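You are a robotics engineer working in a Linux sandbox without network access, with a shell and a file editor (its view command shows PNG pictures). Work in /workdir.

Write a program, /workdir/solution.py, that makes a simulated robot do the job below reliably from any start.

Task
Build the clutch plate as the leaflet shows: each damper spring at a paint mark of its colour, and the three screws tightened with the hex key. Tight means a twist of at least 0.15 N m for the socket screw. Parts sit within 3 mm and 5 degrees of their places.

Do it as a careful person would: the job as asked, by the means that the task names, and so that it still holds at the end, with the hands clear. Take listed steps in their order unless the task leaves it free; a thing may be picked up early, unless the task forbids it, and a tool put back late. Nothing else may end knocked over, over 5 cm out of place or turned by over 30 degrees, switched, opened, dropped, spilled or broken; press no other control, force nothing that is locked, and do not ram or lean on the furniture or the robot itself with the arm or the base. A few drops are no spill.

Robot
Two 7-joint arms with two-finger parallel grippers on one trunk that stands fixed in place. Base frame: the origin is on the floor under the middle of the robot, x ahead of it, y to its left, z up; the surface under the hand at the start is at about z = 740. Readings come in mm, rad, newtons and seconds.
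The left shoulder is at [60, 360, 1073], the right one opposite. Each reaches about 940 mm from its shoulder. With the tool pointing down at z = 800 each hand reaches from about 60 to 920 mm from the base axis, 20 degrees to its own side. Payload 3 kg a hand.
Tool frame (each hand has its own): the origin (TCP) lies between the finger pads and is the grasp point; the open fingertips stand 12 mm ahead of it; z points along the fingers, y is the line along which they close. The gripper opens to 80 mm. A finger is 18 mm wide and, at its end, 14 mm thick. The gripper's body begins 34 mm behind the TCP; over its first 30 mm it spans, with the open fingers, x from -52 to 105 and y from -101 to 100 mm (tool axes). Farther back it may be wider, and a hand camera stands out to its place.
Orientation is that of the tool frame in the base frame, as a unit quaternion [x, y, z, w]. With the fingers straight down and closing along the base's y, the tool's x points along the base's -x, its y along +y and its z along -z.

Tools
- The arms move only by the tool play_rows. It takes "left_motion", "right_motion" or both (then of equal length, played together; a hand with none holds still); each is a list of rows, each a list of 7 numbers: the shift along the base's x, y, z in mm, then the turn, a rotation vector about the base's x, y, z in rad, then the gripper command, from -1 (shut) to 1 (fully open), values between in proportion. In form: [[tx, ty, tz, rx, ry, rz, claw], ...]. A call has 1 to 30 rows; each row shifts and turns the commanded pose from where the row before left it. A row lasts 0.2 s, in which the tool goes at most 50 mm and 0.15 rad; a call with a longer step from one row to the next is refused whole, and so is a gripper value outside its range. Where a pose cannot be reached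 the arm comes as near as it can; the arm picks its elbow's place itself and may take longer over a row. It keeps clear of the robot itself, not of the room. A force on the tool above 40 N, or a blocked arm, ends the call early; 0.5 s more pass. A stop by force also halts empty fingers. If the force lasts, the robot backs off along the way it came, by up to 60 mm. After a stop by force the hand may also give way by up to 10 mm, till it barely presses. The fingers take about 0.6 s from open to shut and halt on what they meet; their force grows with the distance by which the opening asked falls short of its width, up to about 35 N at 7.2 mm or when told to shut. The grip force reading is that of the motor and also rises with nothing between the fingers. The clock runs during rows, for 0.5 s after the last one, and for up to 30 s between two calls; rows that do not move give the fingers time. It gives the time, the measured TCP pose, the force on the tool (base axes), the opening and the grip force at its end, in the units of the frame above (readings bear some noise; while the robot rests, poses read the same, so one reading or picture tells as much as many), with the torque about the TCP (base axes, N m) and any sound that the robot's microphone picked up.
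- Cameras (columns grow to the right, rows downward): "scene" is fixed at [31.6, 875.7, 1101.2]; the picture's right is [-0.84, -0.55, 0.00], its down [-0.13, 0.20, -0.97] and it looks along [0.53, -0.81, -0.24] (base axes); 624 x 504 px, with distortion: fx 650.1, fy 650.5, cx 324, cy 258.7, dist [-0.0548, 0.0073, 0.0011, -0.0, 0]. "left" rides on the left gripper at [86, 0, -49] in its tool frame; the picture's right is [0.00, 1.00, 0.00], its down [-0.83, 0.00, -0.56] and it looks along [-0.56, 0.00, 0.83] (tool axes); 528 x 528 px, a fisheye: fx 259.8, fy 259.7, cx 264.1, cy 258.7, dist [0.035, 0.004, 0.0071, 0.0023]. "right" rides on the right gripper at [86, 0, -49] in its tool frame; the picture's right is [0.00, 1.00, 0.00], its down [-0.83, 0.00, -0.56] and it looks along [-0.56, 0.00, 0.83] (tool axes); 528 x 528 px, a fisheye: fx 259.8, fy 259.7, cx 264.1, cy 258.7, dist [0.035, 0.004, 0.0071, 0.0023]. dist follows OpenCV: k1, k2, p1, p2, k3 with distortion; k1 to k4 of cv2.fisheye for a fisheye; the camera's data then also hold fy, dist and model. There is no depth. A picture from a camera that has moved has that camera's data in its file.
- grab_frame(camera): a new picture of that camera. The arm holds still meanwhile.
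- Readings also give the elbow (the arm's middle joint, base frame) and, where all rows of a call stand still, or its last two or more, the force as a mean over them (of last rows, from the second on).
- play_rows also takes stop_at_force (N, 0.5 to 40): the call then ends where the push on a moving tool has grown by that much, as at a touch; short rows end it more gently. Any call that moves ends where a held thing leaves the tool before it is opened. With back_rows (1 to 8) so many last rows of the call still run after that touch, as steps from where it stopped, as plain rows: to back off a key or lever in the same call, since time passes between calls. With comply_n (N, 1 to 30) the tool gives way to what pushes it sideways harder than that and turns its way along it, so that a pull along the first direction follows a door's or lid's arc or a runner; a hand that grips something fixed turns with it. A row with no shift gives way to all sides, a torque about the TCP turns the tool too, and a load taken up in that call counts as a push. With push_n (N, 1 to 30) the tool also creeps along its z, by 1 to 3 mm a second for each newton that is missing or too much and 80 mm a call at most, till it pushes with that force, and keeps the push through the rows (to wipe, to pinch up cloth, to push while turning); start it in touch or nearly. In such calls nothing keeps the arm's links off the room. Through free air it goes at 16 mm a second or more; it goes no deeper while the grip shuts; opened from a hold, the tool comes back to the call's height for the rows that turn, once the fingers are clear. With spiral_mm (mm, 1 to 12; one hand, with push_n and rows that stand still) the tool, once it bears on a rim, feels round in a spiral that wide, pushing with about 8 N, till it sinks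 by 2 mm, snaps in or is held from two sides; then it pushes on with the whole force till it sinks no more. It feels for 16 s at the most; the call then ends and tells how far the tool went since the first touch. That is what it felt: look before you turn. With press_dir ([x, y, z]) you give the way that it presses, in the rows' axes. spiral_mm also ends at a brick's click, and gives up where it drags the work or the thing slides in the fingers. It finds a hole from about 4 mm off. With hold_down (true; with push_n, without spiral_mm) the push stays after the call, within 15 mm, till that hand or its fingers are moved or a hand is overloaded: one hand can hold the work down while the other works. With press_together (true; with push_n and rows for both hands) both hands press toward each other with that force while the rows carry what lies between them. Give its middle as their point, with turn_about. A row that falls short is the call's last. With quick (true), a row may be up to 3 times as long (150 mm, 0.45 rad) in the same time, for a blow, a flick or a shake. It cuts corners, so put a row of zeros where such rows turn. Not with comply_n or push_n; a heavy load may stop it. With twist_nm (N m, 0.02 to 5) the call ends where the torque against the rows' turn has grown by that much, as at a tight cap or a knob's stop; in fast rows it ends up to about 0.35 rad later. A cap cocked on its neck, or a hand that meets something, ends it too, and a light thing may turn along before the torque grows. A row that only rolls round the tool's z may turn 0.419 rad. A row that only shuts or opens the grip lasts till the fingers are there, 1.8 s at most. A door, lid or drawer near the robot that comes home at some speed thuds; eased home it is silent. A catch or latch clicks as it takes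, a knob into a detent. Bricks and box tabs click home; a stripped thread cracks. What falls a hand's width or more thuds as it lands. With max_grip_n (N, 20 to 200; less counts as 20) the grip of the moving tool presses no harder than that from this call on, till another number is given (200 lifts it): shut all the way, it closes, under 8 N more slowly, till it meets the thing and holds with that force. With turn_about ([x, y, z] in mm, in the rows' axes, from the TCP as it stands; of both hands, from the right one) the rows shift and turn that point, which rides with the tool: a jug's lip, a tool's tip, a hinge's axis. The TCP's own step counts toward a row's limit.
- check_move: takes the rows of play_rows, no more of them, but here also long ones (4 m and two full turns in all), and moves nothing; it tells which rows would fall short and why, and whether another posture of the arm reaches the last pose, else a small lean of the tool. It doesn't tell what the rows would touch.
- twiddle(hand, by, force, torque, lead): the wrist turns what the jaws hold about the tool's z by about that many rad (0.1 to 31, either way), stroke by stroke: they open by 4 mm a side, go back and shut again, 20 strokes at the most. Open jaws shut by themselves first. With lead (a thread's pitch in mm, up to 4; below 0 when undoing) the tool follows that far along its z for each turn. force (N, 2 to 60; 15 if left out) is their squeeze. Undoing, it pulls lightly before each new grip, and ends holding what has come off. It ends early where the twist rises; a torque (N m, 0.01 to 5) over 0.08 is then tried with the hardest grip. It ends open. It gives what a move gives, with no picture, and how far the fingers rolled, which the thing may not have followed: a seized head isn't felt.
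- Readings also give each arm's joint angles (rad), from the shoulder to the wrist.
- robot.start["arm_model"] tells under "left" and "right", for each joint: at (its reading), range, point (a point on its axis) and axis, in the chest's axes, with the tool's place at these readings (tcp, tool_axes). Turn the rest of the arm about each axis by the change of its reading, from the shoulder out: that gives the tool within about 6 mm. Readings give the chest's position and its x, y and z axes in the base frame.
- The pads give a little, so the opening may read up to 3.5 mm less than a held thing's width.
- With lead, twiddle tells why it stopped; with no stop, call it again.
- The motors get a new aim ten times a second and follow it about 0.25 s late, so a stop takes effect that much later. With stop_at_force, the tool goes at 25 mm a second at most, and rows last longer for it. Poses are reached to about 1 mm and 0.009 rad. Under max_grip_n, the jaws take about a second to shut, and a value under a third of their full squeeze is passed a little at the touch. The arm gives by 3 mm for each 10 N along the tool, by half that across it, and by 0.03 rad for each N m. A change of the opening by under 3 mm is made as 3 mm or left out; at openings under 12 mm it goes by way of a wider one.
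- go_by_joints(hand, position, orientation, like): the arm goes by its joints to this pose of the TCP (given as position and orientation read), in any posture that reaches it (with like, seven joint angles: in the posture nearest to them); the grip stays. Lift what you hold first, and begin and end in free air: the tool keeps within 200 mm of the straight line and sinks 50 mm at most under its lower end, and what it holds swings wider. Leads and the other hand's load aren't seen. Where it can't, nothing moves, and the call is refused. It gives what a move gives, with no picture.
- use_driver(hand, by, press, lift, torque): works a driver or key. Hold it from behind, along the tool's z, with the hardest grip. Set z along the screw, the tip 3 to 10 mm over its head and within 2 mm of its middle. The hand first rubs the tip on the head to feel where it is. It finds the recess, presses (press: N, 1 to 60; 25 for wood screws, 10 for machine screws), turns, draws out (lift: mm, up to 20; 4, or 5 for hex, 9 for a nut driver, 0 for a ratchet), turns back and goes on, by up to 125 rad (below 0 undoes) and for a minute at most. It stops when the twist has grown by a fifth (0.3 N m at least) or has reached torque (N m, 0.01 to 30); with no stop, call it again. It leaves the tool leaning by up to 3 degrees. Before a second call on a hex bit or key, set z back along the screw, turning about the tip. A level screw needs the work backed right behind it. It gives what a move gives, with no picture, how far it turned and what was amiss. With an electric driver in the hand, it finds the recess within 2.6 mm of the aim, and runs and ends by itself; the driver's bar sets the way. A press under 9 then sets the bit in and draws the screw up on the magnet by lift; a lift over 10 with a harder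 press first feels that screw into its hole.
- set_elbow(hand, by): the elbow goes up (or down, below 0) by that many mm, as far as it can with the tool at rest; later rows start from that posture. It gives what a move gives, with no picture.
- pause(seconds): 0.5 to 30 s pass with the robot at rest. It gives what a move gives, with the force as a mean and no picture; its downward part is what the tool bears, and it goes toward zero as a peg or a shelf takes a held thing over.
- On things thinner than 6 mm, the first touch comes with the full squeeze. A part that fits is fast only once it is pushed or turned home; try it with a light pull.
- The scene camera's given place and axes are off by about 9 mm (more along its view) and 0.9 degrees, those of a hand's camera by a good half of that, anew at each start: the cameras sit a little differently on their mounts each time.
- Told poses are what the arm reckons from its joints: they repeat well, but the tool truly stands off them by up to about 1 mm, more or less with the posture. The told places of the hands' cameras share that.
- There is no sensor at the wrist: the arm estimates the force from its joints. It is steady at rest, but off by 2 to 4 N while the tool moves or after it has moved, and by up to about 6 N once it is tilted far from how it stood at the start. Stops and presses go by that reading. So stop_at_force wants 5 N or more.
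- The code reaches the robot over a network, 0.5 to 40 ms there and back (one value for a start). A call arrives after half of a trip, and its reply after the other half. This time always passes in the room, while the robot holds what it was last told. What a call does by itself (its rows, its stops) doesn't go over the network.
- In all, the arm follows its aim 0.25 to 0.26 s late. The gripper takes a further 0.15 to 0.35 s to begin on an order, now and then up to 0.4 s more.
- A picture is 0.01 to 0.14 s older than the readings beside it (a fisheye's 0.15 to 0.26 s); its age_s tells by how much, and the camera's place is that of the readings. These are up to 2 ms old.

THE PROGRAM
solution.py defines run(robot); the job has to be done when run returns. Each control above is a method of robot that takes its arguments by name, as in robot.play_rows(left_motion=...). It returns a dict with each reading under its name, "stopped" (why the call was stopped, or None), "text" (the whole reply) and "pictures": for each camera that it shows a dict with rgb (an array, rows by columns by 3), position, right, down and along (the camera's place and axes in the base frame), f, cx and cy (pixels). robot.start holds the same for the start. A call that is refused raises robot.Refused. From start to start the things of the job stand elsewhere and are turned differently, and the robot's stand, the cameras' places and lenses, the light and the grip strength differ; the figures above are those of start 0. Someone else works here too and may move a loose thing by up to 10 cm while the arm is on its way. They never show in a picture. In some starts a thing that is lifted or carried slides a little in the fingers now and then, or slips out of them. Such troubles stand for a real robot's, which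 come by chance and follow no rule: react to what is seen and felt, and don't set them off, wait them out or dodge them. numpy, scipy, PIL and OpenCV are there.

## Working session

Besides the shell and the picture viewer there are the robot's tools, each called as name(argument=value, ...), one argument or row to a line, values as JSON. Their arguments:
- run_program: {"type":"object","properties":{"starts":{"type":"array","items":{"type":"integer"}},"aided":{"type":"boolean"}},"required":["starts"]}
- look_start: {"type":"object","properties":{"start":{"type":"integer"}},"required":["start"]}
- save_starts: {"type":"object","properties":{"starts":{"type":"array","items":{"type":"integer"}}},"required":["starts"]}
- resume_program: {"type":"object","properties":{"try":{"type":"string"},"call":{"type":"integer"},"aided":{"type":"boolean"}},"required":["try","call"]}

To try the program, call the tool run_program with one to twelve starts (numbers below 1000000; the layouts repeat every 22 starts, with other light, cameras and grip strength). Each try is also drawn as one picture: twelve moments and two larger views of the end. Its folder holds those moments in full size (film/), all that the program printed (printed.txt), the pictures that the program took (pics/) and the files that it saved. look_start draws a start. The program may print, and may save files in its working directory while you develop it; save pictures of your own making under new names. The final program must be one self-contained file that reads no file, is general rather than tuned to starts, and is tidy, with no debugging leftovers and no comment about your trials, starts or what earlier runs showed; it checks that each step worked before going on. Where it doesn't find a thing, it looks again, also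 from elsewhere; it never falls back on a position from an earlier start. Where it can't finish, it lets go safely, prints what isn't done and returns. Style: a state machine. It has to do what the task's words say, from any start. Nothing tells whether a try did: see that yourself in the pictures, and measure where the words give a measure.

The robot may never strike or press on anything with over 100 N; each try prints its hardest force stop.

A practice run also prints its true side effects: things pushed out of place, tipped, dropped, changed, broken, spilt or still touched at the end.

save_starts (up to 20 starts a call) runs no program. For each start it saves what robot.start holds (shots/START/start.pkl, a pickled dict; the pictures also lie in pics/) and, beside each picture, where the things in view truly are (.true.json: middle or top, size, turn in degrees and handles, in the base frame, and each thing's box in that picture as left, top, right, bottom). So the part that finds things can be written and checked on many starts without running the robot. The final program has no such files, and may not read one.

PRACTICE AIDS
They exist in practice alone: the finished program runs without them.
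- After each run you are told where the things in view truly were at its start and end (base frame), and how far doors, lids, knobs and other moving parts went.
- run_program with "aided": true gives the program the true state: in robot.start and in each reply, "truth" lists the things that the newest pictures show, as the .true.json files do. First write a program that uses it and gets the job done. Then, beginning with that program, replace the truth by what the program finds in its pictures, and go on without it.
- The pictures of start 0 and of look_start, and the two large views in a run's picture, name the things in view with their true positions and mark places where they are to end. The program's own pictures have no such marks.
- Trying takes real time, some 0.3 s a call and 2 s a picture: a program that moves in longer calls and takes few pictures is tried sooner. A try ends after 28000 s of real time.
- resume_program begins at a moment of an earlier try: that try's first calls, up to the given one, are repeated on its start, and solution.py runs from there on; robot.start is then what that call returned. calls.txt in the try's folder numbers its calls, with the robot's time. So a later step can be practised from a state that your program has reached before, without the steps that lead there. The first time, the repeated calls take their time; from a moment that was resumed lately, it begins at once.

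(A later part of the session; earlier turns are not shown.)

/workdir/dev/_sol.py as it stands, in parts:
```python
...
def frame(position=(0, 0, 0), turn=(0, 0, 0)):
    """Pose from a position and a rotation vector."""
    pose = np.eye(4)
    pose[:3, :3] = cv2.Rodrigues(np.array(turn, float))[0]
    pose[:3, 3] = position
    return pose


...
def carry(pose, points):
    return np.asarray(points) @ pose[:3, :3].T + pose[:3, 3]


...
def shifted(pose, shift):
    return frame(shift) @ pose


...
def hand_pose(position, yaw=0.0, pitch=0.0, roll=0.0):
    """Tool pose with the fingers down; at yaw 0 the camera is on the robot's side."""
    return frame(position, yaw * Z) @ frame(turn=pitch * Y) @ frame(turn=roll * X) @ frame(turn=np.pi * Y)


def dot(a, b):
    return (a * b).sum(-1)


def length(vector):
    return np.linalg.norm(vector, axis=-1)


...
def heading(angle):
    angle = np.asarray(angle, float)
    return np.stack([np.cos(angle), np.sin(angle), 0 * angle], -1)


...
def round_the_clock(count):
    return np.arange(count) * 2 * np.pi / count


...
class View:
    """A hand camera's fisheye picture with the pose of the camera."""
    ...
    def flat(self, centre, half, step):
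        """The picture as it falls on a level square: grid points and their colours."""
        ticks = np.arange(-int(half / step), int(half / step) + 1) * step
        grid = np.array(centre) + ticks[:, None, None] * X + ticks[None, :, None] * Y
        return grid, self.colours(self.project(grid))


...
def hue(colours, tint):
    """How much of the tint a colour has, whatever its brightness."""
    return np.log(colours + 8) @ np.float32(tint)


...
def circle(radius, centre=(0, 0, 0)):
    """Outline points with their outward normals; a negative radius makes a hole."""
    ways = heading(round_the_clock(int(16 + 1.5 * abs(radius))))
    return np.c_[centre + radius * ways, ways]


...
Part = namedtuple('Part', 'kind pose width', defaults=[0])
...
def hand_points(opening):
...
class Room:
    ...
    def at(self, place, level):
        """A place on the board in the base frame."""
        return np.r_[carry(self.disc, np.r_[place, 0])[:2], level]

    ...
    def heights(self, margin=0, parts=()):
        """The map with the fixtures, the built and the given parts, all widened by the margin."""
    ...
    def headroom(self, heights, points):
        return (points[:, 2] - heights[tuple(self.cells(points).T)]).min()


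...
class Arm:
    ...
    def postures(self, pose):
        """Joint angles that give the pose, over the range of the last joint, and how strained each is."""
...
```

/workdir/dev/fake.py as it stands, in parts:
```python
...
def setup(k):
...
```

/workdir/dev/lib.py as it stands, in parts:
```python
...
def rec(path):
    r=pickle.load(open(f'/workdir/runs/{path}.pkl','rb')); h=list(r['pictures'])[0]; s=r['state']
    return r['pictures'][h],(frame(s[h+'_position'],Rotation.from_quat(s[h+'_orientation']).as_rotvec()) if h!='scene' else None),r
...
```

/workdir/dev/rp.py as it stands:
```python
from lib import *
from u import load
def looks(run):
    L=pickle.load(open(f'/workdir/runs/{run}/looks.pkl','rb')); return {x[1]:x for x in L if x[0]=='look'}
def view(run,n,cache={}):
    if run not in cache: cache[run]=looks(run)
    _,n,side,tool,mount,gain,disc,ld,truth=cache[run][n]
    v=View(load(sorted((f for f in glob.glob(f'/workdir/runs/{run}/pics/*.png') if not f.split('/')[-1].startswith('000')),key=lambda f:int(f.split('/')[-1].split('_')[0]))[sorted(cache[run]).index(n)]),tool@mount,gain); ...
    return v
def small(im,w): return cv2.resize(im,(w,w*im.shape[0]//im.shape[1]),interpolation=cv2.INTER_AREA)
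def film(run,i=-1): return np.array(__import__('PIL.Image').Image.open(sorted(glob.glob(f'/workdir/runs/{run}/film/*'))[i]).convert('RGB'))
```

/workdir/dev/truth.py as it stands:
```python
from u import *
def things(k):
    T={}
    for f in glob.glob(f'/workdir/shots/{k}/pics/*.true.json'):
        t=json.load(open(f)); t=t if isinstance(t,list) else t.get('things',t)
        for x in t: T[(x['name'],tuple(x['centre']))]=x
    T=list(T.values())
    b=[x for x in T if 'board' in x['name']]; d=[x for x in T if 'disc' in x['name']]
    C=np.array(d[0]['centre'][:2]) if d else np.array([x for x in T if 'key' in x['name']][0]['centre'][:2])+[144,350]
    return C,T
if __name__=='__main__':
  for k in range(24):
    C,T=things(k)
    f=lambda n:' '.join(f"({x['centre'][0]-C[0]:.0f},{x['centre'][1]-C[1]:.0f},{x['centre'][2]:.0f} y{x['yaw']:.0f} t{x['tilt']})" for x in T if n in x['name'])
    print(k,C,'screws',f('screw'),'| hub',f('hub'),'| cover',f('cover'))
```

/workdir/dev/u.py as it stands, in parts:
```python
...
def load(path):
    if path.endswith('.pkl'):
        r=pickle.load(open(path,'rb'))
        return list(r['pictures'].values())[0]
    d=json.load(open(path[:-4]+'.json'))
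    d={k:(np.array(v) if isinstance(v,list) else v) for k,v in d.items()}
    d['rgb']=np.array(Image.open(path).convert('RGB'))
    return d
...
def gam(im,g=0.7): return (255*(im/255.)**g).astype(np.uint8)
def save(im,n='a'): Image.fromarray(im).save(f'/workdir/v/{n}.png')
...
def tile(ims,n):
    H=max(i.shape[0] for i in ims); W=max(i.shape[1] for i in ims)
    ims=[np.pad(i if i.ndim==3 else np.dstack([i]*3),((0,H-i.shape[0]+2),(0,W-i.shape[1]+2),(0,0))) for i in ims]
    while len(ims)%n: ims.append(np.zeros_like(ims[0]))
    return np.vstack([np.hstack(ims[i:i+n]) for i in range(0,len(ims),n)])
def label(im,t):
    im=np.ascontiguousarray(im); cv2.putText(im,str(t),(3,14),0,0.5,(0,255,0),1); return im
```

```bash
cd /workdir/dev && python3 - <<'E'
from truth import *
for k in range(22):
    C,T=things(k)
    f=lambda n:' '.join(f"({x['centre'][0]-C[0]:.0f},{x['centre'][1]-C[1]:.0f},{x['centre'][2]:.0f} y{x['yaw']:.0f} t{x['tilt']})" for x in T if n in x['name'])
    print(k,C,f('screw'),'| key',f('key'))
C,T=things(4)
print([x for x in T if 'screw' in x['name'] or 'key' in x['name']])
E
cat u.py | head -60; ls /workdir/runs/011_start5
```

```text
0 [547.  70.] (-188,-106,750 y148 t180) (-142,-228,763 y-90 t0) (-190,-268,750 y-165 t180) | key (-144,-350,810 y-90 t0)
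1 [447. -80.] (-142,-180,763 y-90 t0) (-195,-233,746 y-57 t75) (-142,-276,763 y-90 t0) | key 
2 [747. -30.] (-142,-180,763 y-90 t0) (-142,-228,763 y-90 t0) (-195,-256,746 y-124 t74) | key (-144,-350,810 y-90 t0)
3 [497.  70.] (-142,-180,763 y-90 t0) (-186,-204,750 y176 t180) (-180,-265,747 y-84 t90) | key (-144,-350,810 y-90 t0)
4 [497.  70.] (-142,-180,763 y-90 t0) (-125,-219,758 y21 t89) (-161,-280,758 y145 t89) | key (-144,-350,810 y-90 t0)
5 [547.  70.] (-182,-117,749 y-180 t43) (-186,-207,746 y157 t89) (-123,-280,758 y-9 t89) | key 
6 [697. -80.] (-171,-179,758 y-15 t89) (-142,-228,763 y-90 t0) (-142,-276,763 y-90 t0) | key (-144,-350,810 y-90 t0)
7 [497.  70.] (-179,-158,750 y166 t125) (-142,-228,763 y-90 t0) (-197,-321,746 y59 t75) | key 
8 [497.  20.] (-177,-99,750 y-117 t121) (-142,-228,763 y-90 t0) (-142,-276,763 y-90 t0) | key 
9 [497. -80.] (-194,-202,746 y-148 t89) (-142,-228,763 y-90 t0) (-199,-256,746 y23 t89) | key 
10 [497. -80.] (-183,-128,750 y135 t180) (-181,-187,746 y-177 t89) (-142,-276,763 y-90 t0) | key (-144,-350,810 y-90 t0)
11 [597.  20.] (-180,-207,746 y-41 t74) (-130,-241,758 y111 t89) (-142,-276,763 y-90 t0) | key (-144,-350,810 y-90 t0)
12 [497.  70.] (-142,-180,763 y-90 t0) (-142,-228,763 y-90 t0) (-185,-283,750 y-169 t180) | key (-144,-350,810 y-90 t0)
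13 [447. -80.] (-181,-165,747 y81 t90) (-183,-242,746 y-173 t74) (-142,-276,763 y-90 t0) | key (-144,-350,810 y-90 t0)
14 [547. -30.] (-142,-180,763 y-90 t0) (-142,-228,763 y-90 t0) (-179,-291,750 y-162 t125) | key (-144,-350,810 y-90 t0)
15 [497.  20.] (-187,-164,750 y140 t180) (-142,-228,763 y-90 t0) (-142,-276,763 y-90 t0) | key 
16 [547.  20.] (-142,-180,763 y-90 t0) (-194,-206,746 y152 t74) (-181,-266,746 y180 t89) | key 
17 [547.  70.] (-183,-192,746 y-127 t85) (-142,-228,763 y-90 t0) (-142,-276,763 y-90 t0) | key (-144,-350,810 y-90 t0)
18 [597.  20.] (-168,-171,758 y-7 t89) (-142,-228,763 y-90 t0) (-142,-276,763 y-90 t0) | key (-144,-350,810 y-90 t0)
19 [547.  20.] (-142,-180,763 y-90 t0) (-180,-227,750 y161 t123) (-142,-276,763 y-90 t0) | key (-144,-350,810 y-90 t0)
20 [547. -30.] (-186,-122,750 y179 t180) (-142,-228,763 y-90 t0) (-142,-276,763 y-90 t0) | key 
21 [547. -30.] (-189,-181,750 y-159 t180) (-142,-228,763 y-90 t0) (-142,-276,763 y-90 t0) | key (-144,-350,810 y-90 t0)
[{'name': 'socket screw', 'centre': [355.0, -110.0, 763.0], 'size': [13.0, 13.0, 20.0], 'yaw': -90.0, 'tilt': 0, 'foot_top_z': [753.0, 773.0]}, {'name': 'socket screw', 'centre': [372.0, -149.0, 758.0], 'size': [13.0, 13.0, 20.0], 'yaw': 21.0, 'tilt': 89, 'foot_top_z': [750.0, 766.0]}, {'name': 'socket screw', 'centre': [336.0, -210.0, 758.0], 'size': [13.0, 13.0, 20.0], 'yaw': 145.0, 'tilt': 89, 'foot_top_z': [750.0, 766.0]}, {'name': 'long hex key', 'centre': [353.0, -280.0, 810.0], 'size': [80.0, 16.0, 116.0], 'yaw': -90.0, 'tilt': 0, 'foot_top_z': [752.0, 868.0]}]
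import numpy as np, cv2, pickle, json, glob, os
from PIL import Image
def load(path):
    if path.endswith('.pkl'):
        r=pickle.load(open(path,'rb'))
        return list(r['pictures'].values())[0]
    d=json.load(open(path[:-4]+'.json'))
    d={k:(np.array(v) if isinstance(v,list) else v) for k,v in d.items()}
    d['rgb']=np.array(Image.open(path).convert('RGB'))
    return d
def proj(p,X):
    X=np.asarray(X,float)-p['position']
    x,y,z=X@p['right'],X@p['down'],X@p['along']
    k=p['dist']
    if p['model']=='fisheye':
        r=np.hypot(x,y)+1e-9; t=np.arctan2(r,z); t2=t*t
        td=t*(1+t2*(k[0]+t2*(k[1]+t2*(k[2]+t2*k[3]))))
        return np.stack([p['cx']+p['f']*td*x/r,p['cy']+p['fy']*td*y/r],-1)
    x=x/z;y=y/z;r2=x*x+y*y;g=1+r2*(k[0]+r2*(k[1]+r2*k[4]))
    return np.stack([p['cx']+p['f']*(x*g+2*k[2]*x*y+k[3]*(r2+2*x*x)),p['cy']+p['fy']*(y*g+k[2]*(r2+2*y*y)+2*k[3]*x*y)],-1)
def ray(p,uv):
    uv=np.asarray(uv,float); x=(uv[...,0]-p['cx'])/p['f']; y=(uv[...,1]-p['cy'])/p['fy']
    td=np.hypot(x,y)+1e-9; t=td.copy(); k=p['dist']
    for _ in range(12):
        t2=t*t; t=td/(1+t2*(k[0]+t2*(k[1]+t2*(k[2]+t2*k[3]))))
    s=np.sin(t)/td
    return (x*s)[...,None]*p['right']+(y*s)[...,None]*p['down']+np.cos(t)[...,None]*p['along']
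def hit(p,uv,z):
    d=ray(p,uv); return p['position']+d*((z-p['position'][2])/d[...,2])[...,None]
def plane(p,o,ex,ey,w,h,s):
    u=(np.arange(int(w*s))-(int(w*s)-1)/2)/s; v=(np.arange(int(h*s))-(int(h*s)-1)/2)/s
    X=np.array(o,float)+u[None,:,None]*np.array(ex,float)+v[:,None,None]*np.array(ey,float)
    m=proj(p,X).astype(np.float32)
    return cv2.remap(p['rgb'],m[...,0],m[...,1],cv2.INTER_CUBIC)
def ortho(p,c,w,h,s,grid=0):
    """image right=+y, down=+x"""
    im=plane(p,c,[0,1,0],[1,0,0],w,h,s)
    if grid:
        H,W=im.shape[:2]
        for k in range(-40,41):
            x=int(round((W-1)/2+k*grid*s)); y=int(round((H-1)/2+k*grid*s))
            if 0<=x<W: im[::6,x]=(0,255,255) if k else (255,0,255)
            if 0<=y<H: im[y,::6]=(0,255,255) if k else (255,0,255)
    return im
def gam(im,g=0.7): return (255*(im/255.)**g).astype(np.uint8)
def save(im,n='a'): Image.fromarray(im).save(f'/workdir/v/{n}.png')
def up(im,f): return cv2.resize(im,None,fx=f,fy=f,interpolation=cv2.INTER_CUBIC)
def tile(ims,n):
    H=max(i.shape[0] for i in ims); W=max(i.shape[1] for i in ims)
    ims=[np.pad(i if i.ndim==3 else np.dstack([i]*3),((0,H-i.shape[0]+2),(0,W-i.shape[1]+2),(0,0))) for i in ims]
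    while len(ims)%n: ims.append(np.zeros_like(ims[0]))
    return np.vstack([np.hstack(ims[i:i+n]) for i in range(0,len(ims),n)])
def label(im,t):
    im=np.ascontiguousarray(im); cv2.putText(im,str(t),(3,14),0,0.5,(0,255,0),1); return im
calls.txt
film
film.png
left_cal0.pkl
left_cal1.pkl
left_cal2.pkl
left_survey.pkl
pics
printed.txt
right_cal0.pkl
right_cal1.pkl
right_cal2.pkl
right_survey.pkl
solution.py
start.pkl
```

```bash
cd /workdir/dev && python3 - <<'E'
from lib import *
from truth import things
cal=pickle.load(open('cal.pkl','rb')); print(type(cal), list(cal)[:4] if isinstance(cal,dict) else len(cal))
k=list(cal)[0]; print([type(x) for x in cal[k]] if not isinstance(cal[k],dict) else cal[k].keys())
E
sed -n 1,108p e_collect.py | grep -n "survey" 
```

```text
<class 'dict'> [(1, 'left'), (1, 'right'), (2, 'left'), (2, 'right')]
[<class 'numpy.ndarray'>, <class 'numpy.ndarray'>, <class 'numpy.ndarray'>]
102:    R.travel(above(R, C + [-130, -260, 0], 255, [0])); R.shot('right_survey')
107:        if sign > 0: arm.travel(above(arm, C + [-90, 320, 0], 255, [0])); arm.shot('left_survey')
```

```bash
cd /workdir/dev && cat > t21.py <<'E'
from lib import *
from truth import things
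cal=pickle.load(open('cal.pkl','rb'))
print([x.shape for x in cal[(1,'right')]])
ims=[]
for k in (1,5,7,10,11,13,14,19):
    pic,tool,r=rec(f'011_start{k}/right_survey'); a,b,c=cal[(k,'right')]
    mount=a; C,T=things(k)
    v=View(pic,tool@mount)
    g,col=v.flat((C[0]-160,C[1]-240,748),140,0.5)
    ims.append(label(gam(np.clip(col[140:-140],0,255).astype(np.uint8),0.7),k))
save(tile(ims,2))
E
python3 t21.py
```

```text
[(4, 4), (4, 4), (3,)]
```

View /workdir/v/a.png

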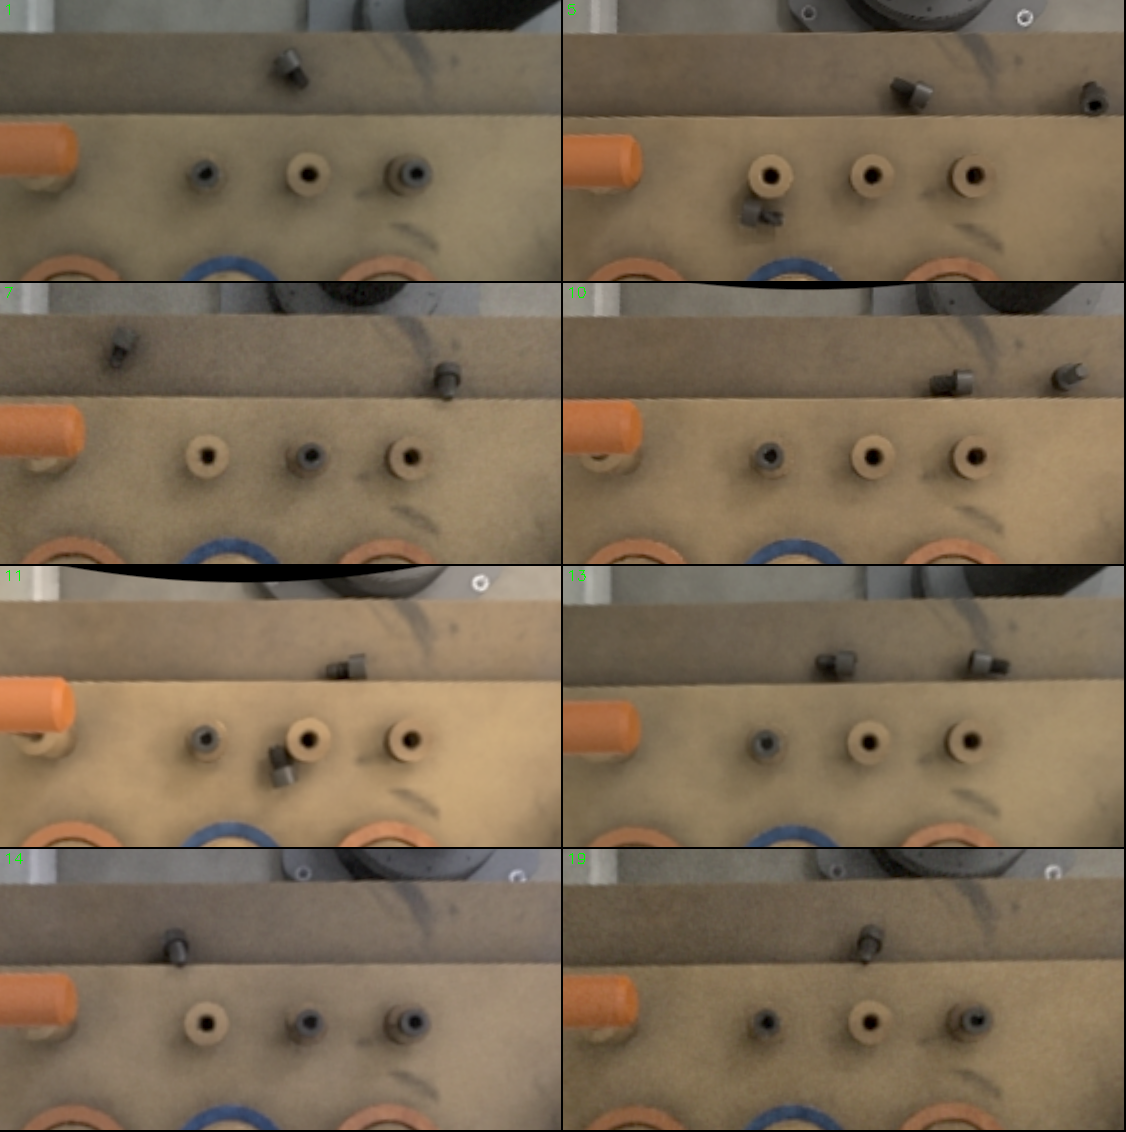

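```bash
cd /workdir/dev && cat > t22.py <<'E'
from fake import *
for k in range(22):
    job,r,C,T=setup(k); room=job.room; room.loose=[]
    room.built=[Part(p.kind,room.disc@p.pose) for p in job.todo]
    H=room.heights(3); out=f'{k:2d} {C}'
    for side in('left','right'):
        arm=job.arms[side]
        for tl in (65,72):
            best=(np.inf,)
            for a in round_the_clock(24):
                for d in (-0.6,-0.3,0,0.3,0.6):
                    head=room.at(118*heading(a)[:2],778.3+16)
                    # camera up, hand leaning outward
                    p=hand_pose(head,a+d,np.radians(tl))@frame(-6.5*Z)
                    assert p[2,0]>0 and dot(p[:3,2],heading(a))<0
                    q,c=arm.postures(p); c2=arm.postures(shifted(p,60*Z))[1]
                    cost=max(c.min(),c2.min())
                    if cost<best[0]:
                        h=room.headroom(H,carry(p,hand_points(20)))
                        if h>1: best=(cost,np.degrees(a),np.degrees(d),h,q[c.argmin()])
            out+=f' | {side[0]}{tl} '+(f'{best[0]:.1f} a{best[1]:.0f} d{best[2]:.0f} h{best[3]:.0f}' if len(best)>1 else 'none')
    print(out)
E
python3 t22.py
```

```text
 0 [547.  70.] | l65 0.3 a240 d34 h4 | l72 0.4 a225 d34 h1 | r65 0.5 a150 d-34 h6 | r72 0.5 a150 d-34 h3
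 1 [447. -80.] | l65 0.4 a210 d34 h6 | l72 0.4 a210 d34 h3 | r65 0.1 a105 d-34 h6 | r72 0.2 a105 d-34 h3
 2 [747. -30.] | l65 0.8 a90 d-17 h6 | l72 0.9 a90 d-17 h3 | r65 0.6 a150 d-34 h6 | r72 0.7 a150 d-34 h3
 3 [497.  70.] | l65 0.2 a240 d34 h4 | l72 0.4 a255 d17 h2 | r65 0.4 a150 d-34 h6 | r72 0.5 a150 d-34 h3
 4 [497.  70.] | l65 0.2 a240 d34 h4 | l72 0.4 a255 d17 h2 | r65 0.4 a150 d-34 h6 | r72 0.5 a150 d-34 h3
 5 [547.  70.] | l65 0.3 a240 d34 h4 | l72 0.4 a225 d34 h1 | r65 0.5 a150 d-34 h6 | r72 0.5 a150 d-34 h3
 6 [697. -80.] | l65 0.7 a90 d-34 h6 | l72 0.8 a195 d34 h3 | r65 0.5 a135 d-34 h6 | r72 0.8 a135 d-17 h3
 7 [497.  70.] | l65 0.2 a240 d34 h4 | l72 0.4 a255 d17 h2 | r65 0.4 a150 d-34 h6 | r72 0.5 a150 d-34 h3
 8 [497.  20.] | l65 0.3 a225 d34 h6 | l72 0.4 a225 d34 h1 | r65 0.3 a135 d-34 h6 | r72 0.4 a135 d-34 h3
 9 [497. -80.] | l65 0.4 a210 d34 h6 | l72 0.5 a210 d34 h3 | r65 0.2 a120 d-34 h6 | r72 0.3 a120 d-34 h3
10 [497. -80.] | l65 0.4 a210 d34 h6 | l72 0.5 a210 d34 h3 | r65 0.2 a120 d-34 h6 | r72 0.3 a120 d-34 h3
11 [597.  20.] | l65 0.4 a225 d34 h6 | l72 0.6 a225 d34 h1 | r65 0.5 a150 d-34 h6 | r72 0.6 a150 d-34 h3
12 [497.  70.] | l65 0.2 a240 d34 h4 | l72 0.4 a255 d17 h2 | r65 0.4 a150 d-34 h6 | r72 0.5 a150 d-34 h3
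13 [447. -80.] | l65 0.4 a210 d34 h6 | l72 0.4 a210 d34 h3 | r65 0.1 a105 d-34 h6 | r72 0.2 a105 d-34 h3
14 [547. -30.] | l65 0.5 a210 d34 h6 | l72 0.5 a210 d34 h3 | r65 0.4 a135 d-34 h6 | r72 0.4 a135 d-34 h3
15 [497.  20.] | l65 0.3 a225 d34 h6 | l72 0.4 a225 d34 h1 | r65 0.3 a135 d-34 h6 | r72 0.4 a135 d-34 h3
16 [547.  20.] | l65 0.4 a225 d34 h6 | l72 0.4 a225 d34 h1 | r65 0.4 a135 d-34 h6 | r72 0.5 a150 d-34 h3
17 [547.  70.] | l65 0.3 a240 d34 h4 | l72 0.4 a225 d34 h1 | r65 0.5 a150 d-34 h6 | r72 0.5 a150 d-34 h3
18 [597.  20.] | l65 0.4 a225 d34 h6 | l72 0.6 a225 d34 h1 | r65 0.5 a150 d-34 h6 | r72 0.6 a150 d-34 h3
19 [547.  20.] | l65 0.4 a225 d34 h6 | l72 0.4 a225 d34 h1 | r65 0.4 a135 d-34 h6 | r72 0.5 a150 d-34 h3
20 [547. -30.] | l65 0.5 a210 d34 h6 | l72 0.5 a210 d34 h3 | r65 0.4 a135 d-34 h6 | r72 0.4 a135 d-34 h3
21 [547. -30.] | l65 0.5 a210 d34 h6 | l72 0.5 a210 d34 h3 | r65 0.4 a135 d-34 h6 | r72 0.4 a135 d-34 h3
```

```bash
cd /workdir/dev && python3 - <<'E'
from rp import *
L=looks('012_start0'); ks=sorted(L); print(ks[-3:])
v=view('012_start0',ks[-1]); a=gam(np.clip(v.rgb,0,255).astype(np.uint8),0.8)
import glob; print(sorted(glob.glob('/workdir/runs/009_start0/pics/*.png'))[-12:])
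f=film('012_start0',-1); print(f.shape)
save(tile([a,small(f,650)],2))
E
```

```text
[345, 350, 358]
['/workdir/runs/009_start0/pics/296_right.png', '/workdir/runs/009_start0/pics/299_right.png', '/workdir/runs/009_start0/pics/306_right.png', '/workdir/runs/009_start0/pics/309_right.png', '/workdir/runs/009_start0/pics/318_right.png', '/workdir/runs/009_start0/pics/320_right.png', '/workdir/runs/009_start0/pics/322_right.png', '/workdir/runs/009_start0/pics/325_right.png', '/workdir/runs/009_start0/pics/327_right.png', '/workdir/runs/009_start0/pics/330_right.png', '/workdir/runs/009_start0/pics/333_right.png', '/workdir/runs/009_start0/pics/336_right.png']
(400, 640, 3)
```

View /workdir/v/a.png

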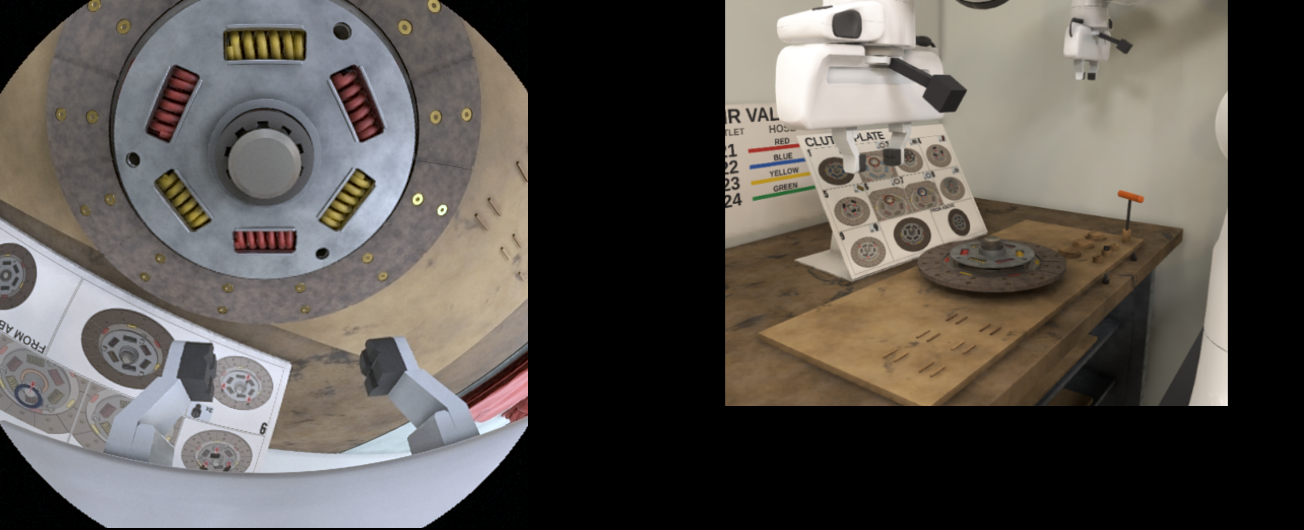

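```bash
cd /workdir/dev && cat > t23.py <<'E'
from lib import *
from truth import things
cal=pickle.load(open('cal.pkl','rb'))
DARK=(1,0,-0.5)
def blobs(view, centre, half, step=1.0):
    grid, colours = view.flat(centre, half + 20, step)
    tone = hue(colours, DARK)
    ground = cv2.resize(ndimage.median_filter(tone[::4, ::4], 11), tone.shape)
    score = ndimage.gaussian_filter(np.clip((ground - tone) / 0.35, 0, 1), 4.5/step)
    peaks = np.argwhere((score == ndimage.maximum_filter(score, 17)) & (score > 0.3))
    return score,sorted([(score[i,j], grid[i,j]) for i,j in peaks],key=lambda x:-x[0])
ims=[]
for k in (1,2,5,6,7,8,9,10,11,13,14,19):
    pic,tool,r=rec(f'011_start{k}/right_survey'); a,b,c=cal[(k,'right')]
    C,T=things(k); v=View(pic,tool@a,c)
    s,B=blobs(v,(C[0]-70,C[1]-240,750),150)
    sc=[np.array(t['centre']) for t in T if 'screw' in t['name']]
    B=[(x,p) for x,p in B if p[0]-C[0]>-214 and length(p[:2]-C)>100]
    print(k,' '.join(f"{x:.2f}{'*' if min(length((p-q)[:2]) for q in sc)<9 else (p[:2]-C).round().astype(int)}" for x,p in B[:8]))
    ims.append(label((s*255).astype(np.uint8)[...,None].repeat(3,2),k))
save(tile(ims[:6],3))
E
python3 t23.py
```

```text
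1 0.89* 0.85* 0.84* 0.83[ -39 -123] 0.83[ -66 -293] 0.81[-133 -410] 0.80[   1 -132] 0.76[ -89 -287]
2 0.86* 0.83* 0.81[ -63 -291] 0.77[ -95 -281] 0.70[-129 -410] 0.69* 0.54[  -6 -130] 0.52[  68 -329]
5 0.92* 0.91* 0.90* 0.81[ -65 -292] 0.80[ -47 -279] 0.75[-127 -410] 0.75[ -95 -252] 0.74[ -70 -237]
6 0.87* 0.86* 0.83[ -44 -270] 0.83* 0.78[ -62 -291] 0.76[ -95 -251] 0.76[ -92 -283] 0.71[-133 -410]
7 0.92* 0.85* 0.82[ -63 -292] 0.82[ -50 -282] 0.80* 0.76[ -99 -270] 0.74[-135 -410] 0.63[  59 -410]
8 0.97[  78 -410] 0.87* 0.85[ -60 -291] 0.84* 0.83* 0.82[-126 -410] 0.81[ -45 -272] 0.76[ -98 -271]
9 0.95[  82 -410] 0.86* 0.82* 0.82[ -61 -291] 0.81[ -47 -277] 0.81* 0.79[ -28 -127] 0.79[-126 -410]
10 0.87* 0.82* 0.81[ -51 -283] 0.78* 0.76[ -92 -283] 0.75[ -44 -120] 0.74[ -93 -247] 0.74[  -1 -130]
11 0.92* 0.83* 0.83[ -47 -278] 0.82[ -67 -293] 0.80* 0.73[ -70 -238] 0.72[-138 -410] 0.66[  -1 -131]
13 0.90* 0.86* 0.85* 0.85[ -64 -293] 0.84[-126 -410] 0.81[  -3 -131] 0.77[ -37 -124] 0.76[ -56 -116]
14 0.89* 0.89* 0.86* 0.83[ -46 -276] 0.82[ -65 -292] 0.76[ -98 -273] 0.75[ -97 -255] 0.75[  -1 -132]
19 0.90* 0.88* 0.82[ -62 -291] 0.82* 0.82[ -48 -279] 0.76[ -98 -257] 0.75[-130 -410] 0.59[ -49 -119]
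```

```bash
cd /workdir/dev && python3 - <<'E'
import re
s=open('t23.py').read()
s=s.replace("ground = cv2.resize(ndimage.median_filter(tone[::4, ::4], 11), tone.shape)","ground = ndimage.grey_closing(ndimage.gaussian_filter(tone,1.5), 25)")
s=s.replace("/ 0.35, 0, 1)","/ 0.25-0.4, 0, 1)").replace("if p[0]-C[0]>-214 and","if length((p[:2]-C)-[-74,-265])>36 and p[0]-C[0]>-214 and").replace("B[:8]","B[:6]")
open('t23.py','w').write(s)
E
python3 t23.py
```

```text
1 0.95[ -51 -410] 0.95[  39 -410] 0.94[  78 -410] 0.94[ -33 -410] 0.87* 0.87[ -37 -124]
2 0.83[ -51 -410] 0.82* 0.76* 0.75[-107 -410] 0.75[-125 -410] 0.73[   7 -300]
5 0.93[  33 -410] 0.91* 0.90[  53 -410] 0.89* 0.89* 0.86[ -51 -410]
6 0.93[ -50 -410] 0.89[ -34 -410] 0.86[  25 -410] 0.85* 0.83* 0.78*
7 0.94[ -53 -410] 0.93[  30 -410] 0.91* 0.82* 0.76* 0.70[ -96 -410]
8 0.96[  78 -410] 0.92[ -50 -410] 0.87[ -32 -410] 0.83* 0.80* 0.80[-115 -410]
9 0.96[ -51 -410] 0.95[  85 -410] 0.93[   7 -410] 0.86[ -31 -126] 0.83* 0.81*
10 0.94[  33 -410] 0.90[  56 -410] 0.85* 0.82[ -32 -410] 0.81[ -54 -410] 0.81[ -44 -120]
11 0.93* 0.93[ -50 -410] 0.90[  24 -410] 0.88[ -33 -410] 0.80* 0.78*
13 0.96[  61 -410] 0.95[  37 -410] 0.94[ -48 -410] 0.93[ -29 -410] 0.89* 0.86*
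14 0.89[ -51 -410] 0.87[  28 -410] 0.87* 0.86* 0.86[ -31 -410] 0.82*
19 0.87* 0.86* 0.77* 0.76[ -52 -410] 0.74[ -32 -410] 0.69[-128 -410]
```

```bash
cd /workdir/dev && cat > t23.py <<'E'
from lib import *
from truth import things
cal=pickle.load(open('cal.pkl','rb'))
DARK=(1,0,-0.5)
def blobs(view, centre, half):
    grid, colours = view.flat(centre, half + 24, 1.5)
    tone = hue(colours, DARK)
    ground = ndimage.percentile_filter(tone, 25, footprint=cv2.circle(np.zeros((25, 25)), (12, 12), 11, 1))
    score = ndimage.gaussian_filter(np.clip((ground - tone) / 0.25, 0, 1), 3)[16:-16, 16:-16]
    peaks = np.argwhere((score == ndimage.maximum_filter(score, 13)) & (score > 0.3))
    return score,sorted([(score[i,j], grid[i+16,j+16]) for i,j in peaks],key=lambda x:-x[0])
ims=[]
for k in (1,2,5,6,7,8,9,10,11,13,14,19):
    pic,tool,r=rec(f'011_start{k}/right_survey'); a,b,c=cal[(k,'right')]
    C,T=things(k); v=View(pic,tool@a,c); t=time.time()
    s,B=blobs(v,(C[0]-70,C[1]-240,750),170)
    sc=[np.array(t['centre']) for t in T if 'screw' in t['name']]
    B=[(x,p) for x,p in B if p[0]-C[0]>-214 and length(p[:2]-C)>100]
    print(k,round(time.time()-t,2),' '.join(f"{x:.2f}{'*' if min(length((p-q)[:2]) for q in sc)<9 else (p[:2]-C).round().astype(int)}" for x,p in B[:7]))
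E
python3 t23.py
```

```text
1 0.05 0.82* 0.82* 0.81* 0.77[ -68 -294] 0.76[ -44 -266] 0.71[ -96 -252] 0.71[ -98 -270]
2 0.05 0.80* 0.79* 0.77[ -67 -292] 0.74[ -46 -260] 0.72[-100 -262] 0.72[ -96 -279] 0.71[ -73 -237]
5 0.05 0.88* 0.86* 0.85* 0.77[ -67 -292] 0.73[ -44 -272] 0.72[ -97 -256] 0.69[ -70 -237]
6 0.05 0.83* 0.82* 0.80* 0.77[ -44 -270] 0.75[ -66 -292] 0.71[ -56 -243] 0.71[ -94 -250]
7 0.05 0.85* 0.81* 0.81* 0.77[ -66 -292] 0.72[ -44 -266] 0.72[ -98 -272] 0.59[  94 -348]
8 0.05 0.86[  82 -408] 0.83* 0.80* 0.78* 0.77[ -66 -292] 0.74[ -44 -266] 0.72[ -98 -268]
9 0.05 0.83[  78 -410] 0.83[  98 -410] 0.82* 0.82* 0.78* 0.76[ -66 -292] 0.74[ -44 -267]
10 0.05 0.83* 0.80* 0.75[ -64 -291] 0.75[ -44 -264] 0.74* 0.71[ -94 -249] 0.71[ -96 -278]
11 0.05 0.85* 0.81* 0.79* 0.77[ -67 -292] 0.74[ -46 -274] 0.71[ -98 -260] 0.69[ -94 -280]
13 0.05 0.87* 0.81* 0.77[ -64 -292] 0.77* 0.76[ -43 -267] 0.72[ -96 -255] 0.70[ -91 -284]
14 0.05 0.85* 0.82* 0.82* 0.77[ -67 -292] 0.75[ -46 -274] 0.71[ -98 -270] 0.71[ -97 -255]
19 0.05 0.85* 0.82* 0.79* 0.77[ -62 -291] 0.74[ -44 -264] 0.72[ -98 -260] 0.49[  71 -405]
```

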